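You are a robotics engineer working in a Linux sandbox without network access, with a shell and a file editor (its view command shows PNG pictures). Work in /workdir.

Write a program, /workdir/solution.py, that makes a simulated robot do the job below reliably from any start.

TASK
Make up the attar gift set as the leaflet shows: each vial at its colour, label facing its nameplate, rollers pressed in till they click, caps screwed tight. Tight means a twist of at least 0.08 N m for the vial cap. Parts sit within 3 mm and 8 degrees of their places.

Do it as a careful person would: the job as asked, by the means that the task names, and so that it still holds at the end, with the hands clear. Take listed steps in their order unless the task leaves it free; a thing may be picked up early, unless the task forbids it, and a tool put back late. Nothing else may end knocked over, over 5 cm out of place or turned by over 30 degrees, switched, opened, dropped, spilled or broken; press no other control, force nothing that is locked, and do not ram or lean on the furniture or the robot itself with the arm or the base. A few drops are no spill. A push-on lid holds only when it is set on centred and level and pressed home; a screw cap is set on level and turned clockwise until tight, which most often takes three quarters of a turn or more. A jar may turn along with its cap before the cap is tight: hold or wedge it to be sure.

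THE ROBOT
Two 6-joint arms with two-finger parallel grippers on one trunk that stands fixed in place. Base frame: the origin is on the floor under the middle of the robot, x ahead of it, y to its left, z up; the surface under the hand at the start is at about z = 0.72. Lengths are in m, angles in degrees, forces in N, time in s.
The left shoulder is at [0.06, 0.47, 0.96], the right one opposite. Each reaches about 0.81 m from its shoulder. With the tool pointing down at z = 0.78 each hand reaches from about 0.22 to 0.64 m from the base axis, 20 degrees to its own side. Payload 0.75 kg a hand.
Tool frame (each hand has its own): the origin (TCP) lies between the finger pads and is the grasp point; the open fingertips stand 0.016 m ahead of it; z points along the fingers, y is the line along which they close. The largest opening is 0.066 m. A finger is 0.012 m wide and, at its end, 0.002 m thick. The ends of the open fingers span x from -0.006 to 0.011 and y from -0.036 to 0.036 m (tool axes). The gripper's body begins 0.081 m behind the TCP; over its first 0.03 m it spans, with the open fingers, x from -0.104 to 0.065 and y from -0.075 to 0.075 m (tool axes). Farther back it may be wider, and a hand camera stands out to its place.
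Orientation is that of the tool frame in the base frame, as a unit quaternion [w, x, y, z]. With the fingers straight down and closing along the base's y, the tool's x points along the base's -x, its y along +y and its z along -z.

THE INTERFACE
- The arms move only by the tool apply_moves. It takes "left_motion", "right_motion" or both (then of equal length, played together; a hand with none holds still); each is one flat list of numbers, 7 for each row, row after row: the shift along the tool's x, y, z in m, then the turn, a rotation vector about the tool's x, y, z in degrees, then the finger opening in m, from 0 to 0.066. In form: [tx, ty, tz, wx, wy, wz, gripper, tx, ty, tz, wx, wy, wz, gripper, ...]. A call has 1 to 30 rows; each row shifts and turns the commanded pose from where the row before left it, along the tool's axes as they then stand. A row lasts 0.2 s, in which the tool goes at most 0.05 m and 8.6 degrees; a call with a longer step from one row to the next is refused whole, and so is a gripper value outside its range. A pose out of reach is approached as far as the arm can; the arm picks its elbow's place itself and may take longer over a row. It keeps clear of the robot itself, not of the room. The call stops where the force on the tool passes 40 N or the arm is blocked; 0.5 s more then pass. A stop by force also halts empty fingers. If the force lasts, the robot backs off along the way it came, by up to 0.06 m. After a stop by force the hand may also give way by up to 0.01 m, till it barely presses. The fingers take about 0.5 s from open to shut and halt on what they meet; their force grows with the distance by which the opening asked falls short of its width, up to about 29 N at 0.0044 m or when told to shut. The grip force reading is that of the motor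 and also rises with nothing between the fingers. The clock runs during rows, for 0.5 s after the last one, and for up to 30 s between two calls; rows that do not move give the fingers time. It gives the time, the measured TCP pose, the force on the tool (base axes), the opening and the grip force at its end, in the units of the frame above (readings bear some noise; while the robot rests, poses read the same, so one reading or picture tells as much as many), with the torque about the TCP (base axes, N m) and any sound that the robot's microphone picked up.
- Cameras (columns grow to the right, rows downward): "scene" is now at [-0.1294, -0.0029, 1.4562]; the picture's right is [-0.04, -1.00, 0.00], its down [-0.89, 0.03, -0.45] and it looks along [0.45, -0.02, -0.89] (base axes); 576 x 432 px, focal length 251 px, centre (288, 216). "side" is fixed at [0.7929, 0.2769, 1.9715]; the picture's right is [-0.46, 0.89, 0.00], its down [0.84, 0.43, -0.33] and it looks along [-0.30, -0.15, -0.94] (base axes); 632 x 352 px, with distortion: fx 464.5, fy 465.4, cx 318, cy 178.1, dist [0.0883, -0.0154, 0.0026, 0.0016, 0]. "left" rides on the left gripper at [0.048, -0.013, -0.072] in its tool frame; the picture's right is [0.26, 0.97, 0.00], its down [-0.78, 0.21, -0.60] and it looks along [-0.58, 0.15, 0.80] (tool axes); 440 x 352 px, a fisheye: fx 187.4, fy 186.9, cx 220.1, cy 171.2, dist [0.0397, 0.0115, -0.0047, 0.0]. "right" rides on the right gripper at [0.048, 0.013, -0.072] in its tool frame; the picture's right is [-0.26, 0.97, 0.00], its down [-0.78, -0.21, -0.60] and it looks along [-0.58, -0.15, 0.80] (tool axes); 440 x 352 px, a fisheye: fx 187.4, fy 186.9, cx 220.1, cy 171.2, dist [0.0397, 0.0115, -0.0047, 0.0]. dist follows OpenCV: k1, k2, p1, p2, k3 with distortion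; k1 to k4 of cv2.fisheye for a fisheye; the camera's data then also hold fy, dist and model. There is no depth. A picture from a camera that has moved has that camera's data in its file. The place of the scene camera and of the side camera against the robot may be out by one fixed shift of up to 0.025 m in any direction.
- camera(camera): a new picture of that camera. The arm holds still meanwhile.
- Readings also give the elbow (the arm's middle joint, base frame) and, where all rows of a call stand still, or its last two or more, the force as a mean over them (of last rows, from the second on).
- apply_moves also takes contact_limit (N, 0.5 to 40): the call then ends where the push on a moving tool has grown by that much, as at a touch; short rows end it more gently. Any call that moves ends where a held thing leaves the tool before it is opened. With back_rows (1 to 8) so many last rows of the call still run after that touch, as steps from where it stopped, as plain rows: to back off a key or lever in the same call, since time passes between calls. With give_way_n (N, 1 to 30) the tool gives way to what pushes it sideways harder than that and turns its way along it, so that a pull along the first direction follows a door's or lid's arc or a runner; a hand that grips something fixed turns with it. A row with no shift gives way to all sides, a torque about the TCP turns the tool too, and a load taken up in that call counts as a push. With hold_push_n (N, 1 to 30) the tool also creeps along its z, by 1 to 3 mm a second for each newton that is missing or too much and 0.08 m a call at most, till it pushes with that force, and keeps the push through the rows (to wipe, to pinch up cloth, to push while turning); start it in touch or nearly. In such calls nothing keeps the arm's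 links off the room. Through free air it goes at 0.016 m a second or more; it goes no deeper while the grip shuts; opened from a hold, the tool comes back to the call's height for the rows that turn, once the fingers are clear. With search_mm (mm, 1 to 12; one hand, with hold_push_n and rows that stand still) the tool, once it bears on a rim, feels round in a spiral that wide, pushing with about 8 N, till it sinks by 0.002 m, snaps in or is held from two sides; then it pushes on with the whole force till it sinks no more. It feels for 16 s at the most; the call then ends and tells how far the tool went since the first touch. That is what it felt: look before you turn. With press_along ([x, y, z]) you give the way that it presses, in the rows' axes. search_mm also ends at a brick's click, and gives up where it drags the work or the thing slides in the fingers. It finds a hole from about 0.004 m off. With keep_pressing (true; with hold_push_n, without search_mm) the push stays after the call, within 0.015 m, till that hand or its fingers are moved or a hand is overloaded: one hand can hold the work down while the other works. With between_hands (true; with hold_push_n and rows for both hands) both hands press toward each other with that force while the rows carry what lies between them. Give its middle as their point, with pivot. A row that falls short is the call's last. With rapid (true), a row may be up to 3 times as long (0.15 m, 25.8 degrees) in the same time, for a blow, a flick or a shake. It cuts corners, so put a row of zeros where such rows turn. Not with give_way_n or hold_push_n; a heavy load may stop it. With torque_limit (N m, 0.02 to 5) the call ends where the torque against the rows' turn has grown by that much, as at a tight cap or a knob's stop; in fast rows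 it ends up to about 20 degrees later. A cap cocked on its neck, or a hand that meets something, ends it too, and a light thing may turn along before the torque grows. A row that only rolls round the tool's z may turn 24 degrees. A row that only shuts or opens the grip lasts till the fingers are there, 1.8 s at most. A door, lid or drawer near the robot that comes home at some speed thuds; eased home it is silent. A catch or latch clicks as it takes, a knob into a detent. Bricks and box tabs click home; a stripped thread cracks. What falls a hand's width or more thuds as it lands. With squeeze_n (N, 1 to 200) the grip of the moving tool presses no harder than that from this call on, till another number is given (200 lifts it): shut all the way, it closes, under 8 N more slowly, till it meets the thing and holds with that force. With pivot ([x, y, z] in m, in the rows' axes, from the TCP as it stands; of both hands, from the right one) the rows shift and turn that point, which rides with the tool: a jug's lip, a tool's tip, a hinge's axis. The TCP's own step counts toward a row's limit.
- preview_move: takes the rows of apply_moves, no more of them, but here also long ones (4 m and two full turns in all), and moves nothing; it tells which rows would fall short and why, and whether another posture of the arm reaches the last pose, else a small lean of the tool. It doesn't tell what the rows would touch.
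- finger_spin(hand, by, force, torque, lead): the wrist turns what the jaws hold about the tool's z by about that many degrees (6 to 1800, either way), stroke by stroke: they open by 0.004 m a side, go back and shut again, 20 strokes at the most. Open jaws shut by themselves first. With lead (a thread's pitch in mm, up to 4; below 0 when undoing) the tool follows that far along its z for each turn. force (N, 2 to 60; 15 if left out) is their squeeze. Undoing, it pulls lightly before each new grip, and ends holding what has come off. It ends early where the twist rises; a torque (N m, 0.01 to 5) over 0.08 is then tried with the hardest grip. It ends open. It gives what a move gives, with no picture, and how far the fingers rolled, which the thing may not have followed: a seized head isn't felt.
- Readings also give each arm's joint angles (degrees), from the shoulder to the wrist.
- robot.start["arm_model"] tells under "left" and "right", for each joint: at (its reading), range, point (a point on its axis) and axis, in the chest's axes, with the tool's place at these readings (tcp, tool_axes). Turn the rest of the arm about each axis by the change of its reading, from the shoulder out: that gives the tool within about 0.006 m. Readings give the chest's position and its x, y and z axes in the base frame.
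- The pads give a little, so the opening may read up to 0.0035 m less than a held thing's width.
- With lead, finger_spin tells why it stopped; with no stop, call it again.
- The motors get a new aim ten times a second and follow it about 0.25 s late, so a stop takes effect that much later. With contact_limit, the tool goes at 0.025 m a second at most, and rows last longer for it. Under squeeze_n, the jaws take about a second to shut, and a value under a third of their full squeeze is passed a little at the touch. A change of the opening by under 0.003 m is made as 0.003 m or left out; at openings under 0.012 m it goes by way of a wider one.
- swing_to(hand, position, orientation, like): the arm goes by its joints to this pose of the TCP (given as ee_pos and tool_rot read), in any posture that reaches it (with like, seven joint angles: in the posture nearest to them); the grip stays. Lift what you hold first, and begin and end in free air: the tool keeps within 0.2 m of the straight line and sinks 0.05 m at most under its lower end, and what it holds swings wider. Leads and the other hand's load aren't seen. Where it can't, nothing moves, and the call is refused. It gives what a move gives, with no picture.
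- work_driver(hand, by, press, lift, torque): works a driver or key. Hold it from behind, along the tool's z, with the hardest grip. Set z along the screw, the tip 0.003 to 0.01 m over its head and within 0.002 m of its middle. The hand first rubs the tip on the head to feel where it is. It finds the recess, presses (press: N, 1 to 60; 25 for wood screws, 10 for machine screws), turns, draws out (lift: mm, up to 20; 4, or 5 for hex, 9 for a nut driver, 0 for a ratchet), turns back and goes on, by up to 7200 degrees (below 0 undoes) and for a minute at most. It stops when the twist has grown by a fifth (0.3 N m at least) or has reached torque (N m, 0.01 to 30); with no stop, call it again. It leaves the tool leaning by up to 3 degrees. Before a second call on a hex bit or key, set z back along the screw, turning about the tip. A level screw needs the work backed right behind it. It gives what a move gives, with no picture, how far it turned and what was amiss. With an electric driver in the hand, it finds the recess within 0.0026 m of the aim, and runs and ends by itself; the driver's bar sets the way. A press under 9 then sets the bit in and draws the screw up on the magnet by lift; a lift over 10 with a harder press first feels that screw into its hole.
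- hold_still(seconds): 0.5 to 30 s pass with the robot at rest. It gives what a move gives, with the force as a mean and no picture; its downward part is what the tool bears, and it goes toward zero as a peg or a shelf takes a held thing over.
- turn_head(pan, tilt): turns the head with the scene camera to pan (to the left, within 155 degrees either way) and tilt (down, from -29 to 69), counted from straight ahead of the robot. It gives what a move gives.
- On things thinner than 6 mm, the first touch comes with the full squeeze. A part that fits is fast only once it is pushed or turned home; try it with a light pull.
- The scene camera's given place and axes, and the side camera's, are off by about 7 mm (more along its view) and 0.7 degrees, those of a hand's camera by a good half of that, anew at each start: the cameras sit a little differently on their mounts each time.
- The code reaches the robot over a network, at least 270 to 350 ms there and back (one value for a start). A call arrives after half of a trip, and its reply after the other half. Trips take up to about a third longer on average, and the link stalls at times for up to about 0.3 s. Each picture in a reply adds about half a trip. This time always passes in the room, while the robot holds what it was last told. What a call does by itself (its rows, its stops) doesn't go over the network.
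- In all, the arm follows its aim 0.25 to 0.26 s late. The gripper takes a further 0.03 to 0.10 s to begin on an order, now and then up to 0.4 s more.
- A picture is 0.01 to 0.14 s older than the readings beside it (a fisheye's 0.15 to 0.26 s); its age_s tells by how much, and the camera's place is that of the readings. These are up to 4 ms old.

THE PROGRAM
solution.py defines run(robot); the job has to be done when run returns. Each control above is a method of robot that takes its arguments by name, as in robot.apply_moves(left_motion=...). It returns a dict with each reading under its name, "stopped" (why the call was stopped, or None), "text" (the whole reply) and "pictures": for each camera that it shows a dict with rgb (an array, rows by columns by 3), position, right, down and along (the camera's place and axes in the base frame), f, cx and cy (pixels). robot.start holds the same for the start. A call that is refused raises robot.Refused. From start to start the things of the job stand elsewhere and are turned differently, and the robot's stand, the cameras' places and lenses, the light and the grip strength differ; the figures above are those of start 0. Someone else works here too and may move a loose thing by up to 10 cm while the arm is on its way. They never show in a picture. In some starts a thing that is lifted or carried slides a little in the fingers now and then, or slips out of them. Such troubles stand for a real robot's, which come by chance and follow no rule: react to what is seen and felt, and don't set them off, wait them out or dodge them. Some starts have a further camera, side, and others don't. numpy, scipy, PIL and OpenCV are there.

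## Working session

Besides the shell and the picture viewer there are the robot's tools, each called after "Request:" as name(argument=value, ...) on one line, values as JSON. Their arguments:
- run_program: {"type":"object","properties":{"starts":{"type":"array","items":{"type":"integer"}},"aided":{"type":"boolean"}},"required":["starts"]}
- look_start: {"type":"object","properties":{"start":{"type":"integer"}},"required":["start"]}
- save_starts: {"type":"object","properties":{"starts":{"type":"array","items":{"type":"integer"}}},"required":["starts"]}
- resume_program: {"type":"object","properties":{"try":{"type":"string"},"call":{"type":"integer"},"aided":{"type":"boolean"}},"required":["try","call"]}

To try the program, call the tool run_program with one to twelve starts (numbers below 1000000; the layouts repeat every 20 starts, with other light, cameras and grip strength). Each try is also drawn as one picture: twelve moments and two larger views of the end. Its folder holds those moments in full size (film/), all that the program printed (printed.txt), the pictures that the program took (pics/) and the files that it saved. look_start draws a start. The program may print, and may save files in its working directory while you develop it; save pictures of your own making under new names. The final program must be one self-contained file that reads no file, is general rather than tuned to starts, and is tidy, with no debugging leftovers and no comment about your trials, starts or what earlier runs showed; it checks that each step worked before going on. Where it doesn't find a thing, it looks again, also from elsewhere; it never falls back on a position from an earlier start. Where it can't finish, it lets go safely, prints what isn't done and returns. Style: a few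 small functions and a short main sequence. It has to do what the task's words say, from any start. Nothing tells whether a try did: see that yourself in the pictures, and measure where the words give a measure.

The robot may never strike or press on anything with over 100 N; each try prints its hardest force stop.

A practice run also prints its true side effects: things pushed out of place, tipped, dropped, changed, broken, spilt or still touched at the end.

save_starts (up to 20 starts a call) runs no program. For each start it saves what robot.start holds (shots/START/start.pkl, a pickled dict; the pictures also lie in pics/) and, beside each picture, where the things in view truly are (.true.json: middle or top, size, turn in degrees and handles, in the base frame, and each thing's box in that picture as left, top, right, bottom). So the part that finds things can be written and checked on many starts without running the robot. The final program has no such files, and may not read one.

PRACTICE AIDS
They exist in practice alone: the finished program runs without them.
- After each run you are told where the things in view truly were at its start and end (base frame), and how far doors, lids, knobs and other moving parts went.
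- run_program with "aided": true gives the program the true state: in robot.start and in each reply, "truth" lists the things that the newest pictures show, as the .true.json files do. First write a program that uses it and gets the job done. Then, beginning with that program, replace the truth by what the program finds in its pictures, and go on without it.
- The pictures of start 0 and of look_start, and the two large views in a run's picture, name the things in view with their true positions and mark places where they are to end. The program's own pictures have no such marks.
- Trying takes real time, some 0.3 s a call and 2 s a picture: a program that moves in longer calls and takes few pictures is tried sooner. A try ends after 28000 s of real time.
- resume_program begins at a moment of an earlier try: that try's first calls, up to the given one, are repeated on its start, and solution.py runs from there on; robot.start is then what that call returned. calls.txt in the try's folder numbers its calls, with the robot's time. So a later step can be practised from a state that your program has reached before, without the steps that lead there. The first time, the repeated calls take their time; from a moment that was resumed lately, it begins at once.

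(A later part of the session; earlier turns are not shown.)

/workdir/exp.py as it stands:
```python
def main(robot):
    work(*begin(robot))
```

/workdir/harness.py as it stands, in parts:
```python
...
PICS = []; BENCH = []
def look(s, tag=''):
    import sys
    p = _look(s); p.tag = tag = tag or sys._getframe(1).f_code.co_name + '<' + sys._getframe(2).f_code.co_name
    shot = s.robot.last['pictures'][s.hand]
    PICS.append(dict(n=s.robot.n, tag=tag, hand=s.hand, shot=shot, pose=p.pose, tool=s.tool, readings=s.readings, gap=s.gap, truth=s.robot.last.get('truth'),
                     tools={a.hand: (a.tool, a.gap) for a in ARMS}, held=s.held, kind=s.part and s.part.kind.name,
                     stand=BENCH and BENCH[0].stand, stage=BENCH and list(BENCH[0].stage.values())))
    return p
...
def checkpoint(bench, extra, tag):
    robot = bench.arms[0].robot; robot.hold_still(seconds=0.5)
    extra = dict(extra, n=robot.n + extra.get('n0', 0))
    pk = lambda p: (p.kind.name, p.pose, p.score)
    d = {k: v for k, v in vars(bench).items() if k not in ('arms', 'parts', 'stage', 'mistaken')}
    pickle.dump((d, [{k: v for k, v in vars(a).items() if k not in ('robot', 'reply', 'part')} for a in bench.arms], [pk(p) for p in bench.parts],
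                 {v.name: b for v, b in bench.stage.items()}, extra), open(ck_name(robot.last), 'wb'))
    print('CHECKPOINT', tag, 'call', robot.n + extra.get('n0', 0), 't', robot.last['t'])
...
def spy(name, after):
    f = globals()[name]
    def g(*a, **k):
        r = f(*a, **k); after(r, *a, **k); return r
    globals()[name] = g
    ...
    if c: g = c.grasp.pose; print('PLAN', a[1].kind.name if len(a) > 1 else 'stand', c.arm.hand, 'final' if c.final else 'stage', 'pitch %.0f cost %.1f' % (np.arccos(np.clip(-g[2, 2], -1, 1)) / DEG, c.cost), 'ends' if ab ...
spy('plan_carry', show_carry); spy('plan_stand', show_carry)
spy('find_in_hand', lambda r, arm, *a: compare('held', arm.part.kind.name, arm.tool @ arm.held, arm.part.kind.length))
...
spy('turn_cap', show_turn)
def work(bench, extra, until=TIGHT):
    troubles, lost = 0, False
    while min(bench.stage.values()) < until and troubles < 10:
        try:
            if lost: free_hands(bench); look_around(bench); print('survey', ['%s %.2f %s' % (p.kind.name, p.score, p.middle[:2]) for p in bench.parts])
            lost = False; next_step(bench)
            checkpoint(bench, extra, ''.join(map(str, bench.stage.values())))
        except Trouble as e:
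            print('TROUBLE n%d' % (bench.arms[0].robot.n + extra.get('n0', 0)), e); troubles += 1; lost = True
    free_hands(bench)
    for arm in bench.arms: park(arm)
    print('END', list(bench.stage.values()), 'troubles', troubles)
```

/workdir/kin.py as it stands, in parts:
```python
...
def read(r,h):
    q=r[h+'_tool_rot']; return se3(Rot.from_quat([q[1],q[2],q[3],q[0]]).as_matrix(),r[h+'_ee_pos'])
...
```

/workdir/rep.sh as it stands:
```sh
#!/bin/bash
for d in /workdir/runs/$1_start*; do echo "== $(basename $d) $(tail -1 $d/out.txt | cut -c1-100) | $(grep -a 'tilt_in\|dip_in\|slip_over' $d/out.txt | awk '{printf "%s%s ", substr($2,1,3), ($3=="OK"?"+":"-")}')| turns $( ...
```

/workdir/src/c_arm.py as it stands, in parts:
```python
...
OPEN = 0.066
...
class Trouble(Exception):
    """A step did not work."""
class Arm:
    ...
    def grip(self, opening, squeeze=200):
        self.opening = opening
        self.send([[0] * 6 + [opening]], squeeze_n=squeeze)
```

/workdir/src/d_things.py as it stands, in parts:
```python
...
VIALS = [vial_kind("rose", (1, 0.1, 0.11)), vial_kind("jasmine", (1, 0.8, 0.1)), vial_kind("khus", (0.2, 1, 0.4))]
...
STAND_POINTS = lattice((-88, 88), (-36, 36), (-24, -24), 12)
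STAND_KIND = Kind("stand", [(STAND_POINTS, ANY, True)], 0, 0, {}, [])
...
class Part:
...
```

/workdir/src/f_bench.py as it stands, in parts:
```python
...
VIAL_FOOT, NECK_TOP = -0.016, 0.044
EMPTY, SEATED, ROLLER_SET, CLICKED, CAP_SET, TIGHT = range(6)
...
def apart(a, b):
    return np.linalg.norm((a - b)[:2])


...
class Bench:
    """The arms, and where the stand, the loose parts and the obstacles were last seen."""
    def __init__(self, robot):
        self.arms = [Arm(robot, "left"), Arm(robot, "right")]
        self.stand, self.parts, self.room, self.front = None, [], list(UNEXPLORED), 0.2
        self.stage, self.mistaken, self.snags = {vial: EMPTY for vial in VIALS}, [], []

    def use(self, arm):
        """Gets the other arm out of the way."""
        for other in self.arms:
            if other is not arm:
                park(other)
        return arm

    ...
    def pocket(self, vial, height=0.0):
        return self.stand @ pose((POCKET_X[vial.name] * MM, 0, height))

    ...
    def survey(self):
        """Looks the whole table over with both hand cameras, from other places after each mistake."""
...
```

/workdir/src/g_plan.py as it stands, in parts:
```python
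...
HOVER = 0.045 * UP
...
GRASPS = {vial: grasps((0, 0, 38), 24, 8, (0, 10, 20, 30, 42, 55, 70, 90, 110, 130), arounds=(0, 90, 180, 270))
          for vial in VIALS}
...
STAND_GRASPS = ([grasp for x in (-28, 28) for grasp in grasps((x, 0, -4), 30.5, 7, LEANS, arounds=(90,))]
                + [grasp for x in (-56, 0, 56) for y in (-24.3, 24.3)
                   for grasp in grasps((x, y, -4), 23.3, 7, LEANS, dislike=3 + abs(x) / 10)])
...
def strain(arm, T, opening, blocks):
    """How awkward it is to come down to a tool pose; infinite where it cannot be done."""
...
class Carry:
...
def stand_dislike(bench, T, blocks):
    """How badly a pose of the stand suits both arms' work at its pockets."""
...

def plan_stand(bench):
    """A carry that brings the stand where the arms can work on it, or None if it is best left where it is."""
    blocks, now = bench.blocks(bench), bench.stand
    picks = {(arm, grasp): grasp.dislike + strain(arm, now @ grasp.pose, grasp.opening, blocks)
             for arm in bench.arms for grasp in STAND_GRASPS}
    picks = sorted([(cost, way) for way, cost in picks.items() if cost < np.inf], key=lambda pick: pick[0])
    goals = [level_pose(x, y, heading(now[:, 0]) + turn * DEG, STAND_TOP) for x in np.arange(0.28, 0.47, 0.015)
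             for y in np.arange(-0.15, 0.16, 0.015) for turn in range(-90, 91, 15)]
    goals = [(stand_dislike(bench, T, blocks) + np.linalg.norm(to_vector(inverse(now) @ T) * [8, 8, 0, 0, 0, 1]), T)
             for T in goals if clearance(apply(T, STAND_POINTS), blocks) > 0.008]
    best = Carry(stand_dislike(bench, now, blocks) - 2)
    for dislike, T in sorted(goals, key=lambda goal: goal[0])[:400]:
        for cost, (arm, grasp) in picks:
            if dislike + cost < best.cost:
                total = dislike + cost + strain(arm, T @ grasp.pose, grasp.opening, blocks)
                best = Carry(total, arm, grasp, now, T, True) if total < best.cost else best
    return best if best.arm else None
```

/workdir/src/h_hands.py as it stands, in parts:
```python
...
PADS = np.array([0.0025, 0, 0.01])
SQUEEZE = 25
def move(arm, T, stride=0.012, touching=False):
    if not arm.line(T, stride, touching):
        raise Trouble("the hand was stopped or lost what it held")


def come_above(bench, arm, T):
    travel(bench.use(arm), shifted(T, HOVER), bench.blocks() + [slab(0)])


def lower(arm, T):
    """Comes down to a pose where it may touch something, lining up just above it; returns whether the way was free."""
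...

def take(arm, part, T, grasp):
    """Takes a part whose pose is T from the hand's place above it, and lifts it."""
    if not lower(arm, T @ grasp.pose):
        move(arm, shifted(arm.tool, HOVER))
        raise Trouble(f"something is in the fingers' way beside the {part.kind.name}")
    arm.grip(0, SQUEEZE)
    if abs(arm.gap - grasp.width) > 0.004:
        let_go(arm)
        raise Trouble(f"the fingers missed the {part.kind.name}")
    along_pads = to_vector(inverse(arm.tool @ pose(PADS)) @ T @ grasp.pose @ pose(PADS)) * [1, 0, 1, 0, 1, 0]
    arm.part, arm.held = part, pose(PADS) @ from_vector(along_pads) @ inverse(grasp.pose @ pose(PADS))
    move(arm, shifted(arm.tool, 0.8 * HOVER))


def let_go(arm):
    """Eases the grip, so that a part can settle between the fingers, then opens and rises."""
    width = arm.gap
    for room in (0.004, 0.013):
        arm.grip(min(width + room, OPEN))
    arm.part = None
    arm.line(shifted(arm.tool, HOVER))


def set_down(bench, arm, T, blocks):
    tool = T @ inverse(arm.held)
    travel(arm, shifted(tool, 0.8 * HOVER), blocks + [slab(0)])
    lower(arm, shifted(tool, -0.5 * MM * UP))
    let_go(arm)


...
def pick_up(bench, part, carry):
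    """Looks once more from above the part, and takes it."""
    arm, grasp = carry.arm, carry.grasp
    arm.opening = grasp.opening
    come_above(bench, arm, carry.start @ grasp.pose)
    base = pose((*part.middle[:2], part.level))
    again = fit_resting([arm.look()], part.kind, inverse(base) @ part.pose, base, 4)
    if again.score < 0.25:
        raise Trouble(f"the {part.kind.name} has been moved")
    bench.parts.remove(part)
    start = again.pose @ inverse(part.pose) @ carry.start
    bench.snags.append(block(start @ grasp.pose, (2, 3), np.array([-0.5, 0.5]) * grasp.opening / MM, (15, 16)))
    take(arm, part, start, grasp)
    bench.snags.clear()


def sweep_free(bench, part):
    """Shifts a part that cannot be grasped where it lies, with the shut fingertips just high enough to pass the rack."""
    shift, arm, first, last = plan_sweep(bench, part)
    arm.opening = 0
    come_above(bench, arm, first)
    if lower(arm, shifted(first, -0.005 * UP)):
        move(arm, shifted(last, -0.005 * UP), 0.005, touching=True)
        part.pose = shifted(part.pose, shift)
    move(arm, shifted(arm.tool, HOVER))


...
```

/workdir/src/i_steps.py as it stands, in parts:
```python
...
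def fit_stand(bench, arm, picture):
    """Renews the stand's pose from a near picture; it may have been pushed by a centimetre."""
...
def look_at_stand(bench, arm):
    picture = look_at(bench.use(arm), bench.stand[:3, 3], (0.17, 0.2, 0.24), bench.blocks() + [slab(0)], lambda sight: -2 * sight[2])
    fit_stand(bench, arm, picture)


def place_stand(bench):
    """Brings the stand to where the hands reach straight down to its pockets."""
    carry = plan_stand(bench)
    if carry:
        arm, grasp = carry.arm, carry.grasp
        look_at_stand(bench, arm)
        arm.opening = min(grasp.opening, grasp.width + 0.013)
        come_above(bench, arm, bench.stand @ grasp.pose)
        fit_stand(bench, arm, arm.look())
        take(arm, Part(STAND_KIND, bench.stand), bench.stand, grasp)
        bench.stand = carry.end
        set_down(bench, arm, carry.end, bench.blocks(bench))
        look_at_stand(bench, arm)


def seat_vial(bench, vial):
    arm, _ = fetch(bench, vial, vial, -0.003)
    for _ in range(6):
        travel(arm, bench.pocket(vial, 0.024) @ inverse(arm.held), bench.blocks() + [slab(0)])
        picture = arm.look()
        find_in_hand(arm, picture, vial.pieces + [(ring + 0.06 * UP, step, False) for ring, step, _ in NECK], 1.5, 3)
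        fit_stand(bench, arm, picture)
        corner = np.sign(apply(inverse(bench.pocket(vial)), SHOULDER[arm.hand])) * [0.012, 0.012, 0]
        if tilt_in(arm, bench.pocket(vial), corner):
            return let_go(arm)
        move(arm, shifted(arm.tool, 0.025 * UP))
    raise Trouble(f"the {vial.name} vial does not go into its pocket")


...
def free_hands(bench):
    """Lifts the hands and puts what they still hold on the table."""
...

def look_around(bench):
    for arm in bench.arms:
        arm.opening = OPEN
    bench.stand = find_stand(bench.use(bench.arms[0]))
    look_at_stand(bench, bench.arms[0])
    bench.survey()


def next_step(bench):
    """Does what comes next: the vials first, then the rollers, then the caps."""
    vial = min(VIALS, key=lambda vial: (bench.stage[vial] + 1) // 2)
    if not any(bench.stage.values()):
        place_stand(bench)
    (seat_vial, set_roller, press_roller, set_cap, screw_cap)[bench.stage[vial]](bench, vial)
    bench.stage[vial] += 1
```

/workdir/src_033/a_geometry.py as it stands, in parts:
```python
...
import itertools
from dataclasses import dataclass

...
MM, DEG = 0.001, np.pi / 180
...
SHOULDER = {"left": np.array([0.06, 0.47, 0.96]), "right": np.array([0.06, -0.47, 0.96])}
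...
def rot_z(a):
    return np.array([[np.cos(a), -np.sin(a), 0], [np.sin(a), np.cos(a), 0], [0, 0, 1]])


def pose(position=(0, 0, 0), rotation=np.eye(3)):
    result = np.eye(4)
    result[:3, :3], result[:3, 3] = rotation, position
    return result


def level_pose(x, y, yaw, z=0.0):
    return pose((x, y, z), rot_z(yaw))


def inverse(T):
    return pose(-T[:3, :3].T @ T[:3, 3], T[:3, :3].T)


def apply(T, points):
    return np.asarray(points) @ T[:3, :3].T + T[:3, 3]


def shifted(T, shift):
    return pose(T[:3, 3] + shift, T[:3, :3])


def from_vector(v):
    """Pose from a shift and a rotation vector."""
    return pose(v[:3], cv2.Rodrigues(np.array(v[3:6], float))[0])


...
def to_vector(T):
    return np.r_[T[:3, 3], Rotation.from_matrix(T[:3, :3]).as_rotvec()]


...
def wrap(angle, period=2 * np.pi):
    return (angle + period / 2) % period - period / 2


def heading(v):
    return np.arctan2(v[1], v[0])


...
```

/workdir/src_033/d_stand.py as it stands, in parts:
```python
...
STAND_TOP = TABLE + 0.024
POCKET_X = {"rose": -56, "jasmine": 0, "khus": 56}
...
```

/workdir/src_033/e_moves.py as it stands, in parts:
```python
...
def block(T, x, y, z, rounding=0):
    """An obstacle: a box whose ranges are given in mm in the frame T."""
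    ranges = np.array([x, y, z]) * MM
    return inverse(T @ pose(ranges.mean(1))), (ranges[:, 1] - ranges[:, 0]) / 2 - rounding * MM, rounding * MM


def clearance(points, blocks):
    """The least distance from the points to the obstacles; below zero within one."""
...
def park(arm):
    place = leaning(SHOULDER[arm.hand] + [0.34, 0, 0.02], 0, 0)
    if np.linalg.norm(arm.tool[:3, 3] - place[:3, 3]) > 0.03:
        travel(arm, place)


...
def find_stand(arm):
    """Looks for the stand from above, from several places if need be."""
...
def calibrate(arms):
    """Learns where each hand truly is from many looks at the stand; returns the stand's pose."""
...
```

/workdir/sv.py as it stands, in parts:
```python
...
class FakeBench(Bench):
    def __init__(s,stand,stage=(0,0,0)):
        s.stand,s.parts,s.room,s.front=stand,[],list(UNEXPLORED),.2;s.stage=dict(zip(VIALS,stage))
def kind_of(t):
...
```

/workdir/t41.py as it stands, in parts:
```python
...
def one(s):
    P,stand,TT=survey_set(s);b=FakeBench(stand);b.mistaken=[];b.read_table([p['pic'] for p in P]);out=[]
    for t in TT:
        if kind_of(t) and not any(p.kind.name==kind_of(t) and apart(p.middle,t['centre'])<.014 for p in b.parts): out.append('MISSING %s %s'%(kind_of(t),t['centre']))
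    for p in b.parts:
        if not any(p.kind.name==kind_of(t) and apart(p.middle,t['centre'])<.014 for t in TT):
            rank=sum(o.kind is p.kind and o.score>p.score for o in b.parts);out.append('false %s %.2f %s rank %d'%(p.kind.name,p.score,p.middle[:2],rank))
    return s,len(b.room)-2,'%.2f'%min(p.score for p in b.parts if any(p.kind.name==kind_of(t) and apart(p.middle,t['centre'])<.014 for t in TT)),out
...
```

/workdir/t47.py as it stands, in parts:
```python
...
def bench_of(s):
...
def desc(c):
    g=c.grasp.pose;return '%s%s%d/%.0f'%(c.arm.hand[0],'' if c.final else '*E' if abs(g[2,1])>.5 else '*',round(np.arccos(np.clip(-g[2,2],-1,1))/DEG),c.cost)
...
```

```bash
cd /workdir && cat > sub.py <<'E'
def sub(p,*pairs):
    s=open(p).read()
    for a,b in pairs:
        assert s.count(a)==1,(p,a,s.count(a)); s=s.replace(a,b)
    open(p,'w').write(s)
def between(p,a,b,new):
    s=open(p).read();i=s.index(a);j=s.index(b,i) if b else len(s)
    open(p,'w').write(s[:i]+new+s[j:])
E
python - <<'E'
from sub import *
between('src/h_hands.py','def take(','def let_go(','''def clasp(bench, arm, T, grasp, name):
    """Comes down to a grasp of a thing whose pose is T, and grips; a grasp that fails is not tried again."""
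    snag = block(T @ grasp.pose, (2, 3), np.array([-0.5, 0.5]) * grasp.opening / MM, (15, 16))
    if not lower(arm, T @ grasp.pose):
        bench.snags.append(snag)
        raise Trouble(f"something is in the fingers' way beside the {name}")
    arm.grip(0, SQUEEZE)
    if abs(arm.gap - grasp.width) > 0.004:
        bench.snags.append(snag)
        let_go(arm)
        raise Trouble(f"the fingers missed the {name}")
    bench.snags.clear()


def take(bench, arm, part, T, grasp):
    """Takes a part whose pose is T from the hand's place above it, and lifts it."""
    clasp(bench, arm, T, grasp, part.kind.name)
    along_pads = to_vector(inverse(arm.tool @ pose(PADS)) @ T @ grasp.pose @ pose(PADS)) * [1, 0, 1, 0, 1, 0]
    arm.part, arm.held = part, pose(PADS) @ from_vector(along_pads) @ inverse(grasp.pose @ pose(PADS))
    move(arm, shifted(arm.tool, 0.8 * HOVER))


''')
between('src/h_hands.py','    start = again.pose @ inverse','def sweep_free','''    take(bench, arm, part, again.pose @ inverse(part.pose) @ carry.start, grasp)


''')
between('src/g_plan.py','def plan_stand(',None,'''def stand_grasps(bench):
    """The grasps of the stand, each with what the fingers have to clear: by its walls, or by a vial once it has one."""
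    by_vial = [(replace(grasp, pose=inverse(bench.stand) @ bench.pocket(vial, VIAL_FOOT) @ grasp.pose), bench.blocks(vial))
               for vial in VIALS if bench.stage[vial] for grasp in GRASPS[vial]]
    return by_vial or [(grasp, bench.blocks(bench)) for grasp in STAND_GRASPS]


def slides_freely(now, goal, blocks):
    shift, turn = goal[:3, 3] - now[:3, 3], wrap(heading(goal[:, 0]) - heading(now[:, 0]))
    room = [clearance(apply(shifted(now, share * shift) @ level_pose(0, 0, share * turn), STAND_POINTS), blocks)
            for share in np.linspace(0, 1, 8)]
    return min(room) > min(room[0], 0.006) - 0.001


def plan_stand(bench):
    """A move that brings the stand where the arms can work on it, or None if it is best left where it is."""
    blocks, now = bench.blocks(bench, *VIALS), bench.stand
    picks = {(arm, grasp): grasp.dislike + strain(arm, now @ grasp.pose, grasp.opening, around)
             for arm in bench.arms for grasp, around in stand_grasps(bench)}
    picks = sorted([(cost, way) for way, cost in picks.items() if cost < np.inf], key=lambda pick: pick[0])
    goals = [level_pose(x, y, heading(now[:, 0]) + turn * DEG, STAND_TOP) for x in np.arange(0.28, 0.47, 0.015)
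             for y in np.arange(-0.15, 0.16, 0.015) for turn in range(-90, 91, 15)]
    goals = [(stand_dislike(bench, T, blocks) + np.linalg.norm(to_vector(inverse(now) @ T) * [8, 8, 0, 0, 0, 1]), T)
             for T in goals if clearance(apply(T, STAND_POINTS), blocks) > 0.008]
    if any(bench.stage.values()):
        goals = [(dislike + 20 * (not slides_freely(now, T, blocks)), T) for dislike, T in goals
                 if dislike < 30 and slides_freely(now, T, bench.room)]
    best = Carry(stand_dislike(bench, now, blocks) - 2)
    for dislike, T in sorted(goals, key=lambda goal: goal[0])[:400]:
        for cost, (arm, grasp) in picks:
            if dislike + cost < best.cost:
                total = dislike + cost + strain(arm, T @ grasp.pose, grasp.opening, blocks)
                best = Carry(total, arm, grasp, now, T, True) if total < best.cost else best
    return best if best.arm else None
''')
sub('src/a_geometry.py',("from dataclasses import dataclass","from dataclasses import dataclass, replace"))
between('src/i_steps.py','def place_stand(','def seat_vial(','''def place_stand(bench):
    """Brings the stand to where the hands reach straight down to its pockets; with vials in it, it is slid."""
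    carry = plan_stand(bench)
    if carry is None:
        return
    arm, grasp = carry.arm, carry.grasp
    look_at_stand(bench, arm)
    arm.opening = min(grasp.opening, grasp.width + 0.013)
    come_above(bench, arm, bench.stand @ grasp.pose)
    fit_stand(bench, arm, arm.look())
    start, bench.stand = bench.stand, carry.end
    if any(bench.stage.values()):
        clasp(bench, arm, start, grasp, "vial in the stand")
        move(arm, carry.end @ grasp.pose, 0.008, touching=True)
        let_go(arm)
    else:
        take(bench, arm, Part(STAND_KIND, start), start, grasp)
        set_down(bench, arm, carry.end, bench.blocks(bench))
    look_at_stand(bench, arm)


''')
between('src/i_steps.py','def look_around(',None,'''def look_around(bench):
    for arm in bench.arms:
        arm.opening = OPEN
    bench.stand = find_stand(bench.use(bench.arms[0]))
    look_at_stand(bench, bench.arms[0])
    bench.survey()


def next_step(bench):
    """Does what comes next: the vials first, then the rollers, then the caps; a vial that gave trouble waits its turn."""
    vial = min(VIALS, key=lambda vial: ((bench.stage[vial] + 1) // 2, bench.tries[vial]))
    bench.tries[vial] += 1
    (seat_vial, set_roller, press_roller, set_cap, screw_cap)[bench.stage[vial]](bench, vial)
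    bench.stage[vial], bench.tries[vial] = bench.stage[vial] + 1, 0
''')
sub('src/f_bench.py',("self.stage, self.mistaken, self.snags = {vial: EMPTY for vial in VIALS}, [], []",
"self.stage, self.tries = dict.fromkeys(VIALS, EMPTY), dict.fromkeys(VIALS, 0)\n        self.mistaken, self.snags = [], []"))
open('src/z_main.py','w').write('''# ---------------------------------------------------------------- the main sequence
ATTEMPTS = 25
MISSING = ("is not in the stand", "has no roller", "has a loose roller", "has no cap", "has a loose cap")


def make_up_set(bench):
    """Works from whatever state the table is in to the finished set."""
    free_hands(bench)
    if bench.stand is None:
        bench.stand = calibrate(bench.arms)
    look_around(bench)
    place_stand(bench)
    while min(bench.stage.values()) < TIGHT:
        next_step(bench)


def withdraw(bench):
    free_hands(bench)
    for arm in bench.arms:
        park(arm)


def persist(robot, bench, task, attempts):
    for _ in range(attempts):
        try:
            return task(bench)
        except (Trouble, robot.Refused) as trouble:
            print(f"Setback: {trouble}.")


def run(robot):
    bench = Bench(robot)
    persist(robot, bench, make_up_set, ATTEMPTS)
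    persist(robot, bench, withdraw, 3)
    for vial, stage in bench.stage.items():
        print(f"The {vial.name} vial is finished." if stage == TIGHT else f"Not done: the {vial.name} vial {MISSING[stage]}.")
''')
sub('harness.py',("k not in ('arms', 'parts', 'stage', 'mistaken')","k not in ('arms', 'parts', 'stage', 'mistaken', 'tries')"),
("while min(bench.stage.values()) < until and troubles < 10:","while min(bench.stage.values()) < until and troubles < 12:"),
("            lost = False; next_step(bench)","            if lost or not any(bench.stage.values()): place_stand(bench)\n            lost = False; next_step(bench)"),
("spy('plan_carry', show_carry);","spy('plan_sweep', lambda r, b, p: print('SWEEP', p.kind.name, p.middle, 'shift', r[0] * 1e3, r[1].hand, 'z', r[2][:3, 2]))\nspy('plan_carry', show_carry);"),
("    troubles, lost = 0, False","    troubles = 0"),("def work(bench, extra, until=TIGHT):","def work(bench, extra, until=TIGHT, lost=False):"))
E
export OMP_NUM_THREADS=1; sed -i 's/s.stage=dict(zip(VIALS,stage))/s.stage=dict(zip(VIALS,stage));s.snags=[];s.mistaken=[]/' sv.py; cat t41.py | head -30; ./build.sh harness.py exp.py
```

```text
from sv import *
import multiprocessing as mp
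def one(s):
    P,stand,TT=survey_set(s);b=FakeBench(stand);b.mistaken=[];b.read_table([p['pic'] for p in P]);out=[]
    for t in TT:
        if kind_of(t) and not any(p.kind.name==kind_of(t) and apart(p.middle,t['centre'])<.014 for p in b.parts): out.append('MISSING %s %s'%(kind_of(t),t['centre']))
    for p in b.parts:
        if not any(p.kind.name==kind_of(t) and apart(p.middle,t['centre'])<.014 for t in TT):
            rank=sum(o.kind is p.kind and o.score>p.score for o in b.parts);out.append('false %s %.2f %s rank %d'%(p.kind.name,p.score,p.middle[:2],rank))
    return s,len(b.room)-2,'%.2f'%min(p.score for p in b.parts if any(p.kind.name==kind_of(t) and apart(p.middle,t['centre'])<.014 for t in TT)),out
for r in mp.Pool(2).map(one,range(20,40)): print(*r)
```

```bash
cd /workdir && export OMP_NUM_THREADS=1; time python t41.py | cut -c1-250; cat > t55.py <<'E'
from t47 import *
rng=np.random.default_rng(1)
for s in range(20,40):
    B=bench_of(s);k=1+s%3;B.stage={u:(SEATED if k<3 else CAP_SET)*(i<k) for i,u in enumerate(VIALS)};B.parts=[p for p in B.parts if p.kind not in VIALS[:k]]
    for _ in range(99):
        T=shifted(B.stand,rot_z(rng.uniform(-1.3,1.3))@[rng.uniform(.06,.1),0,0])@level_pose(0,0,rng.uniform(-.5,.5))
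        if clearance(apply(T,STAND_POINTS),B.blocks(B,*VIALS))>.005: break
    B.stand=T;t0=time.time();bl=B.blocks(B,*VIALS);c=plan_stand(B)
    far=lambda T:max(min(apart(apply(T,(x*MM,0,0)),S) for S in SHOULDER.values()) for x in POCKET_X.values())
    print(s,k,'%.1f far %.3f'%(stand_dislike(B,T,bl),far(T)),c and '-> %.1f far %.3f %s at %s move %s'%(stand_dislike(B,c.end,bl),far(c.end),desc(c),c.grasp.pose[:2,3]*1e3//10,np.r_[(c.end-T)[:2,3]*1e3,wrap(heading(c.end[:,0])-heading(T[:,0]))/DEG].round()),'%.0fs'%(time.time()-t0))
E
python t55.py
```

```text
20 2 1.51 []
21 2 1.45 ['false roller 1.04 [0.23 0.06] rank 3']
22 2 1.34 []
23 2 1.44 []
24 2 1.58 []
25 2 1.47 []
26 2 1.31 ['false cap 1.33 [ 0.6  -0.21] rank 3', 'false roller 1.07 [0.24 0.06] rank 3']
27 2 1.25 ['false cap 1.21 [ 0.38 -0.17] rank 3', 'false roller 1.08 [0.62 0.13] rank 3']
28 2 1.33 []
29 2 1.41 []
30 2 1.51 []
31 2 1.24 []
32 2 1.37 ['false roller 1.20 [0.24 0.07] rank 3']
33 2 1.52 ['false cap 0.98 [ 0.54 -0.21] rank 3', 'false roller 0.99 [ 0.59 -0.23] rank 3']
34 1 1.53 []
35 2 1.45 ['false cap 1.22 [ 0.57 -0.16] rank 3']
36 2 1.37 ['false cap 1.06 [ 0.56 -0.11] rank 3']
37 2 1.26 ['false roller 1.12 [ 0.62 -0.15] rank 3', 'false roller 0.96 [ 0.69 -0.35] rank 4', 'false roller 0.95 [ 0.56 -0.31] rank 5']
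38 2 1.51 []
39 2 1.44 ['false roller 1.15 [ 0.22 -0.02] rank 3']
20 3 19.9 far 0.595 -> 0.2 far 0.547 r0/1 at [ 5. -1.] move [-83.  12.   0.] 7s
21 1 22.1 far 0.596 -> 0.0 far 0.544 r0/1 at [-6.  0.] move [-50. -57.   0.] 6s
22 2 8.6 far 0.548 -> 4.5 far 0.556 r0/5 at [-6. -1.] move [-30.  85.   0.] 2s
23 3 28.2 far 0.606 -> 0.0 far 0.543 r0/1 at [-6. -1.] move [-83.  -6. -15.] 6s
24 1 8.2 far 0.577 -> 0.2 far 0.542 r0/1 at [-6. -1.] move [-50.  -7.   0.] 7s
25 2 7.9 far 0.574 -> 3.8 far 0.556 r0/4 at [-6. -1.] move [ -7. -17.  15.] 4s
26 3 7.4 far 0.573 -> 0.4 far 0.540 r0/1 at [ 0. -1.] move [-56.   6.   0.] 6s
27 1 27.9 far 0.602 -> 1.7 far 0.544 r20/3 at [-6. -1.] move [-65.  -3. -15.] 3s
28 2 6.9 far 0.540 -> 0.8 far 0.547 r0/1 at [0. 0.] move [-30.  76.   0.] 3s
29 3 4.7 far 0.514 -> 0.6 far 0.547 r0/2 at [ 5. -1.] move [-36.  33.  60.] 4s
30 1 8.6 far 0.552 -> 0.4 far 0.539 r0/1 at [-6.  0.] move [-39. -62.   0.] 3s
31 2 8.1 far 0.520 -> 0.1 far 0.539 r0/1 at [ 0. -1.] move [-29.  37.  15.] 4s
32 3 13.4 far 0.539 -> 1.2 far 0.547 l0/2 at [-1. -1.] move [-63. -72. -15.] 3s
33 1 8.7 far 0.559 -> 1.3 far 0.552 r0/2 at [-6. -1.] move [-72.  56.  15.] 2s
34 2 13.7 far 0.584 -> 0.1 far 0.544 l0/1 at [-1.  0.] move [-41. -32. -15.] 6s
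35 3 4.9 far 0.566 -> 0.2 far 0.541 r0/1 at [-1.  0.] move [-33.  42.   0.] 6s
36 1 8.2 far 0.462 -> 0.7 far 0.502 r0/1 at [-6.  0.] move [-46.  63. -15.] 2s
37 2 28.1 far 0.604 -> 0.5 far 0.538 l0/1 at [-6.  0.] move [-72. -32. -15.] 5s
38 3 35.2 far 0.612 -> 0.3 far 0.536 r0/1 at [-6.  0.] move [-85.  18.  15.] 5s
39 1 55.7 far 0.631 -> 0.3 far 0.543 r30/2 at [-5. -1.] move [-91. -21. -15.] 4s
real	1m35.994s
user	2m49.047s
sys	0m1.676s
```

```bash
cd /workdir && python - <<'E'
from sub import *
sub('src/h_hands.py',('def clasp(bench, arm, T, grasp, name):\n    """Comes down to a grasp of a thing whose','def clasp(bench, arm, part, T, grasp):\n    """Comes down to a grasp of a part whose'),
("beside the {name}","beside the {part.kind.name}"),
('''        bench.snags.append(snag)
        let_go(arm)
        raise Trouble(f"the fingers missed the {name}")''','''        bench.snags.append(snag)
        bench.mistaken.append((part.kind, part.middle))
        let_go(arm)
        raise Trouble(f"the fingers missed the {part.kind.name}")'''),
("clasp(bench, arm, T, grasp, part.kind.name)","clasp(bench, arm, part, T, grasp)"))
sub('src/i_steps.py',('''    start, bench.stand = bench.stand, carry.end
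''','''    stand, bench.stand = Part(STAND_KIND, bench.stand), carry.end
'''),('clasp(bench, arm, start, grasp, "vial in the stand")','clasp(bench, arm, stand, stand.pose, grasp)'),
("take(bench, arm, Part(STAND_KIND, start), start, grasp)","take(bench, arm, stand, stand.pose, grasp)"))
sub('harness.py',("    for arm in bench.arms: park(arm)\n    print('END', list(bench.stage.values()), 'troubles', troubles)",
'''    try:
        look_at_stand(bench, bench.arms[0]); TT = PICS[-1]['truth']; S = [t for t in TT if 'stand' in t['name']][0]
        near = [t for t in TT if np.linalg.norm(np.array(t['centre'][:2]) - S['centre'][:2]) < .07]
        verdict = 'yaws %s z %s' % ([int(wrap(t['yaw'] - S['yaw'], 360)) for t in near if 'attar vial' in t['name']], sorted(int(round(t['centre'][2] * 1e3)) for t in near if t is not S))
    except Exception as e: verdict = repr(e)
    for arm in bench.arms: park(arm)
    print('END', list(bench.stage.values()), 'troubles', troubles, verdict)'''))
sub('rep.sh',("cut -c1-100","cut -c1-130"),('grep -a "TROUBLE\\|Error"','grep -a "TROUBLE\\|Error\\|SWEEP"'))
E
./build.sh harness.py exp.py
```

```text
(no output)
```

Request:
run_program(starts=[20,25,34,37,24,27], aided=true)

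```text
start 20: the program ran to its end; ended at 1406 s after 697 calls; force stops 0; side effects: none; picture: runs/034_start20/film.png
truly, at the start (base frame, m): attar gift stand middle [0.485, 0.002, 0.732], turned 151.0 degrees; rose attar vial middle [0.527, -0.17, 0.75], turned 90.0 degrees; jasmine attar vial middle [0.567, -0.125, 0.75], turned 30.0 degrees; khus attar vial middle [0.291, -0.125, 0.75], turned -87.0 degrees; roller plug middle [0.428, 0.217, 0.727], turned -162.0 degrees; vial cap middle [0.281, 0.079, 0.731], turned 138.0 degrees; roller plug middle [0.479, 0.336, 0.727], turned -47.0 degrees; vial cap middle [0.38, 0.214, 0.731], turned 80.0 degrees; roller plug middle [0.3, 0.26, 0.727], turned -111.0 degrees; vial cap middle [0.446, 0.422, 0.731], turned -178.0 degrees; leaflet middle [0.751, 0.118, 0.853], turned -94.0 degrees
truly, at the end (base frame, m): attar gift stand middle [0.333, -0.054, 0.732], turned -180.0 degrees; rose attar vial middle [0.389, -0.053, 0.758], turned -179.0 degrees; jasmine attar vial middle [0.333, -0.054, 0.758], turned 177.0 degrees; khus attar vial middle [0.277, -0.054, 0.758], turned -179.0 degrees; vial cap middle [0.277, -0.054, 0.791], turned 124.0 degrees; vial cap middle [0.389, -0.053, 0.791], turned -134.0 degrees; vial cap middle [0.333, -0.054, 0.792], turned -85.0 degrees; new dial middle [0.49, -0.49, 0.727], turned -90.0 degrees; knurled dome nut middle [0.42, -0.74, 0.784], turned -90.0 degrees; minute hand middle [0.439, -0.74, 0.774], turned -90.0 degrees; hour hand middle [0.432, -0.74, 0.765], turned -90.0 degrees; knurled ring nut middle [0.42, -0.74, 0.757], turned -90.0 degrees; stained dial middle [0.42, -0.74, 0.757], turned -90.0 degrees; onyx clock case middle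 [0.414, -0.74, 0.752], turned -90.0 degrees
] z [758, 758, 758, 791, 791, 791, 792]

start 25: the program ran to its end; ended at 595 s after 316 calls; force stops 0; side effects: none; picture: runs/034_start25/film.png
truly, at the start (base frame, m): attar gift stand middle [0.519, 0.009, 0.732], turned 95.0 degrees; rose attar vial middle [0.502, -0.22, 0.75], turned -153.0 degrees; jasmine attar vial middle [0.563, -0.15, 0.75], turned 93.0 degrees; khus attar vial middle [0.369, -0.1, 0.75], turned -34.0 degrees; roller plug middle [0.307, 0.32, 0.727], turned -55.0 degrees; vial cap middle [0.468, 0.265, 0.731], turned 64.0 degrees; roller plug middle [0.604, 0.164, 0.727], turned -30.0 degrees; vial cap middle [0.458, 0.342, 0.731], turned -31.0 degrees; roller plug middle [0.523, 0.26, 0.727], turned -174.0 degrees; vial cap middle [0.6, 0.399, 0.731], turned 126.0 degrees
truly, at the end (base frame, m): attar gift stand middle [0.325, 0.018, 0.732], turned 96.0 degrees; rose attar vial middle [0.33, -0.038, 0.758], turned 96.0 degrees; jasmine attar vial middle [0.326, 0.019, 0.758], turned 96.0 degrees; khus attar vial middle [0.32, 0.074, 0.758], turned 95.0 degrees; vial cap middle [0.468, 0.265, 0.731], turned 64.0 degrees; roller plug middle [0.326, 0.019, 0.791], turned 33.0 degrees; vial cap middle [0.458, 0.342, 0.731], turned -31.0 degrees; roller plug middle [0.523, 0.262, 0.727], turned -179.0 degrees; vial cap middle [0.6, 0.399, 0.731], turned 126.0 degrees; new dial middle [0.54, -0.44, 0.727], turned -90.0 degrees; knurled dome nut middle [0.47, -0.69, 0.784], turned -90.0 degrees; minute hand middle [0.489, -0.69, 0.774], turned -90.0 degrees; hour hand middle [0.482, -0.69, 0.765], turned -90.0 degrees; knurled ring nut middle [0.47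, -0.69, 0.757], turned -90.0 degrees; stained dial middle [0.47, -0.69, 0.757], turned -90.0 degrees; onyx clock case middle [0.464, -0.69, 0.752], turned -90.0 degrees
n_path>.Trouble: a pose is out of reach

start 34: the program ran to its end; ended at 1614 s after 806 calls; force stops 0; side effects: none; picture: runs/034_start34/film.png
truly, at the start (base frame, m): attar gift stand middle [0.387, 0.004, 0.732], turned 127.0 degrees; rose attar vial middle [0.469, -0.292, 0.75], turned 138.0 degrees; jasmine attar vial middle [0.342, -0.163, 0.75], turned -25.0 degrees; khus attar vial middle [0.35, -0.258, 0.75], turned 105.0 degrees; roller plug middle [0.303, 0.159, 0.727], turned 158.0 degrees; vial cap middle [0.431, 0.14, 0.731], turned -178.0 degrees; roller plug middle [0.629, 0.086, 0.727], turned 4.0 degrees; vial cap middle [0.365, 0.173, 0.731], turned 11.0 degrees; roller plug middle [0.552, 0.26, 0.727], turned 147.0 degrees; vial cap middle [0.326, 0.232, 0.731], turned -71.0 degrees
truly, at the end (base frame, m): attar gift stand middle [0.327, -0.024, 0.732], turned 123.0 degrees; rose attar vial middle [0.357, -0.071, 0.758], turned 122.0 degrees; jasmine attar vial middle [0.327, -0.024, 0.758], turned 122.0 degrees; khus attar vial middle [0.296, 0.023, 0.758], turned 123.0 degrees; vial cap middle [0.327, -0.024, 0.791], turned -151.0 degrees; vial cap middle [0.296, 0.023, 0.791], turned -145.0 degrees; vial cap middle [0.357, -0.071, 0.792], turned -117.0 degrees; new dial middle [0.49, -0.49, 0.727], turned -90.0 degrees; knurled dome nut middle [0.42, -0.74, 0.784], turned -90.0 degrees; minute hand middle [0.439, -0.74, 0.774], turned -90.0 degrees; hour hand middle [0.432, -0.74, 0.765], turned -90.0 degrees; knurled ring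 nut middle [0.42, -0.74, 0.757], turned -90.0 degrees; stained dial middle [0.42, -0.74, 0.757], turned -90.0 degrees; onyx clock case middle [0.414, -0.74, 0.752], turned -90.0 degrees
758, 758, 791, 791, 791, 791, 791, 792]

start 37: the program ran to its end; ended at 1480 s after 734 calls; force stops 0; side effects: none; picture: runs/034_start37/film.png
truly, at the start (base frame, m): attar gift stand middle [0.47, -0.026, 0.732], turned -1.0 degrees; rose attar vial middle [0.562, -0.288, 0.75], turned 98.0 degrees; jasmine attar vial middle [0.601, -0.16, 0.75], turned -107.0 degrees; khus attar vial middle [0.308, -0.116, 0.75], turned 76.0 degrees; roller plug middle [0.462, 0.28, 0.727], turned 106.0 degrees; vial cap middle [0.491, 0.154, 0.731], turned 74.0 degrees; roller plug middle [0.502, 0.304, 0.727], turned 64.0 degrees; vial cap middle [0.357, 0.257, 0.731], turned 111.0 degrees; roller plug middle [0.335, 0.303, 0.727], turned 19.0 degrees; vial cap middle [0.411, 0.192, 0.731], turned 72.0 degrees
truly, at the end (base frame, m): attar gift stand middle [0.382, -0.036, 0.732], turned -46.0 degrees; rose attar vial middle [0.343, 0.004, 0.758], turned -45.0 degrees; jasmine attar vial middle [0.382, -0.036, 0.758], turned -49.0 degrees; khus attar vial middle [0.421, -0.077, 0.758], turned -46.0 degrees; vial cap middle [0.421, -0.077, 0.792], turned 150.0 degrees; vial cap middle [0.382, -0.036, 0.791], turned -128.0 degrees; vial cap middle [0.343, 0.004, 0.792], turned -128.0 degrees; new dial middle [0.54, -0.49, 0.727], turned -90.0 degrees; knurled dome nut middle [0.47, -0.74, 0.784], turned -90.0 degrees; minute hand middle [0.489, -0.74, 0.774], turned -90.0 degrees; hour hand middle [0.482, -0.74, 0.765], turned -90.0 degrees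; knurled ring nut middle [0.47, -0.74, 0.757], turned -90.0 degrees; stained dial middle [0.47, -0.74, 0.757], turned -90.0 degrees; onyx clock case middle [0.464, -0.74, 0.752], turned -90.0 degrees
758, 758, 791, 791, 791, 791, 792, 792]

start 24: the program ran to its end; ended at 1855 s after 919 calls; force stops 0; side effects: none; picture: runs/034_start24/film.png
truly, at the start (base frame, m): attar gift stand middle [0.418, 0.071, 0.732], turned 106.0 degrees; rose attar vial middle [0.495, -0.154, 0.75], turned -127.0 degrees; jasmine attar vial middle [0.521, -0.227, 0.75], turned -134.0 degrees; khus attar vial middle [0.426, -0.205, 0.75], turned -69.0 degrees; roller plug middle [0.613, 0.187, 0.727], turned 75.0 degrees; vial cap middle [0.56, 0.116, 0.731], turned -116.0 degrees; roller plug middle [0.579, 0.233, 0.727], turned 65.0 degrees; vial cap middle [0.288, 0.205, 0.731], turned -103.0 degrees; roller plug middle [0.266, 0.145, 0.727], turned 78.0 degrees; vial cap middle [0.379, 0.225, 0.731], turned -125.0 degrees; leaflet middle [0.756, 0.051, 0.853], turned -93.0 degrees
truly, at the end (base frame, m): attar gift stand middle [0.35, -0.029, 0.732], turned 99.0 degrees; rose attar vial middle [0.359, -0.084, 0.758], turned 97.0 degrees; jasmine attar vial middle [0.35, -0.029, 0.758], turned 97.0 degrees; khus attar vial middle [0.341, 0.027, 0.758], turned 99.0 degrees; vial cap middle [0.35, -0.029, 0.791], turned -126.0 degrees; vial cap middle [0.359, -0.084, 0.791], turned -102.0 degrees; vial cap middle [0.341, 0.027, 0.791], turned -37.0 degrees; new dial middle [0.49, -0.49, 0.727], turned -90.0 degrees; knurled dome nut middle [0.42, -0.74, 0.784], turned -90.0 degrees; minute hand middle [0.44, -0.74, 0.774], turned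 -90.0 degrees; hour hand middle [0.432, -0.74, 0.765], turned -90.0 degrees; knurled ring nut middle [0.42, -0.74, 0.757], turned -90.0 degrees; stained dial middle [0.42, -0.74, 0.757], turned -90.0 degrees; onyx clock case middle [0.414, -0.74, 0.752], turned -90.0 degrees
-2, 0] z [758, 758, 758, 791, 791, 791]

start 27: the program ran to its end; ended at 1791 s after 898 calls; force stops 0; side effects: none; picture: runs/034_start27/film.png
truly, at the start (base frame, m): attar gift stand middle [0.403, -0.008, 0.732], turned -180.0 degrees; rose attar vial middle [0.477, -0.293, 0.75], turned 173.0 degrees; jasmine attar vial middle [0.384, -0.173, 0.75], turned -121.0 degrees; khus attar vial middle [0.26, -0.127, 0.75], turned -56.0 degrees; vial cap middle [0.321, 0.139, 0.731], turned 136.0 degrees; roller plug middle [0.602, 0.213, 0.727], turned -107.0 degrees; vial cap middle [0.357, 0.078, 0.731], turned -29.0 degrees; roller plug middle [0.282, -0.001, 0.727], turned -122.0 degrees; vial cap middle [0.342, 0.284, 0.731], turned -42.0 degrees; leaflet middle [0.75, 0.073, 0.853], turned -96.0 degrees
truly, at the end (base frame, m): attar gift stand middle [0.363, -0.098, 0.732], turned -179.0 degrees; rose attar vial middle [0.419, -0.097, 0.758], turned -179.0 degrees; jasmine attar vial middle [0.363, -0.097, 0.758], turned -179.0 degrees; khus attar vial middle [0.307, -0.099, 0.758], turned -178.0 degrees; vial cap middle [0.363, -0.097, 0.792], turned -107.0 degrees; vial cap middle [0.307, -0.099, 0.791], turned -176.0 degrees; vial cap middle [0.419, -0.097, 0.792], turned -98.0 degrees; new dial middle [0.49, -0.49, 0.727], turned -90.0 degrees; knurled dome nut middle [0.42, -0.74, 0.784], turned -90.0 degrees; minute hand middle [0.439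, -0.74, 0.774], turned -90.0 degrees; hour hand middle [0.432, -0.74, 0.765], turned -90.0 degrees; knurled ring nut middle [0.42, -0.74, 0.757], turned -90.0 degrees; stained dial middle [0.42, -0.74, 0.757], turned -90.0 degrees; onyx clock case middle [0.414, -0.74, 0.752], turned -90.0 degrees
 0, 1] z [758, 758, 758, 791, 792, 792]
```

```bash
cd /workdir; ./rep.sh 034; tail -32 runs/034_start25/out.txt | cut -c1-170
```

```text
== 034_start20 END [5, 5, 5] troubles 0 yaws [1, -3, 1] z [758, 758, 758, 791, 791, 791, 792] | ros+ jas+ khu+ rol- rol+ rol- rol+ rol- rol+ cap+ cap+ cap+ | turns 150 150 149 149 150 149 3 5 150 150 150 150 150 138 21 150 150 150 149 150 144 6 
== 034_start24 END [5, 5, 5] troubles 2 yaws [-2, -2, 0] z [758, 758, 758, 791, 791, 791] | ros+ jas+ khu+ rol- rol- rol+ rol- rol+ rol+ rol+ cap+ cap+ cap+ | turns 150 150 150 150 150 146 7 149 150 150 150 149 149 15 12 150 149 150 149 149 146 11 8 
TROUBLE n353 no roller clicks into the khus vial
TROUBLE n481 the cap is not where it was seen
== 034_start25 <run_path>.Trouble: a pose is out of reach | ros- ros- ros+ jas+ khu+ rol+ rol+ | turns 
SWEEP roller [0.52 0.26 0.73] shift [-20.65  45.54   0.  ] left z [ 0.34 -0.03 -0.94]
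TROUBLE n316 the roller is not where it was seen
TROUBLE n316 a pose is out of reach
TROUBLE n316 a pose is out of reach
TROUBLE n316 a pose is out of reach
TROUBLE n316 a pose is out of reach
TROUBLE n316 a pose is out of reach
TROUBLE n316 a pose is out of reach
TROUBLE n316 a pose is out of reach
TROUBLE n316 a pose is out of reach
TROUBLE n316 a pose is out of reach
TROUBLE n316 a pose is out of reach
TROUBLE n316 a pose is out of reach
== 034_start27 END [5, 5, 5] troubles 2 yaws [0, 0, 1] z [758, 758, 758, 791, 792, 792] | ros+ jas+ khu+ rol+ rol- rol+ rol- rol+ cap+ cap+ cap+ | turns 150 150 150 150 149 140 5 150 150 150 149 149 149 6 6 149 150 150 150 150 148 28 3 
TROUBLE n32 the stand is not where it was seen
TROUBLE n337 something is in the fingers' way beside the roller
== 034_start34 END [5, 5, 5] troubles 0 yaws [-1, -1, 0] z [758, 758, 758, 791, 791, 791, 791, 791, 792] | ros+ jas+ khu- khu+ rol- rol+ rol+ rol+ cap- cap+ cap+ cap+ | turns 150 150 150 149 149 137 18 150 150 150 149 149 147 36 3 149 149 149 149 149 147 8 3 
== 034_start37 END [5, 5, 5] troubles 1 yaws [1, -3, 0] z [758, 758, 758, 791, 791, 791, 791, 792, 792] | ros+ jas+ khu+ rol+ rol- rol- rol+ rol+ cap+ cap+ cap+ | turns 150 149 150 150 150 150 10 10 150 150 150 149 150 145 11 150 149 150 150 150 137 17 
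TROUBLE n32 the stand is not where it was seen
SWEEP roller [0.52 0.26 0.73] shift [-20.65  45.54   0.  ] left z [ 0.34 -0.03 -0.94]
TROUBLE n316 the roller is not where it was seen
TROUBLE n316 a pose is out of reach
TROUBLE n316 a pose is out of reach
TROUBLE n316 a pose is out of reach
TROUBLE n316 a pose is out of reach
TROUBLE n316 a pose is out of reach
TROUBLE n316 a pose is out of reach
TROUBLE n316 a pose is out of reach
TROUBLE n316 a pose is out of reach
TROUBLE n316 a pose is out of reach
TROUBLE n316 a pose is out of reach
TROUBLE n316 a pose is out of reach
Traceback (most recent call last):
  File "solution.py", line 1737, in run
    try: main(Spy(robot))
         ~~~~^^^^^^^^^^^^
  File "solution.py", line 1888, in main
    work(*begin(robot))
    ~~~~^^^^^^^^^^^^^^^
  File "solution.py", line 1877, in work
    free_hands(bench)
    ~~~~~~~~~~^^^^^^^
  File "solution.py", line 1681, in free_hands
    arm.line(shifted(arm.tool, 0.03 * UP))
    ~~~~~~~~^^^^^^^^^^^^^^^^^^^^^^^^^^^^^^
  File "solution.py", line 426, in line
    path = [self.solve(shifted(start @ from_vector(turn * k / count), shift * k / count))
            ~~~~~~~~~~^^^^^^^^^^^^^^^^^^^^^^^^^^^^^^^^^^^^^^^^^^^^^^^^^^^^^^^^^^^^^^^^^^^
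  File "solution.py", line 433, in solve
    raise Trouble("a pose is out of reach")
<run_path>.Trouble: a pose is out of reach
```

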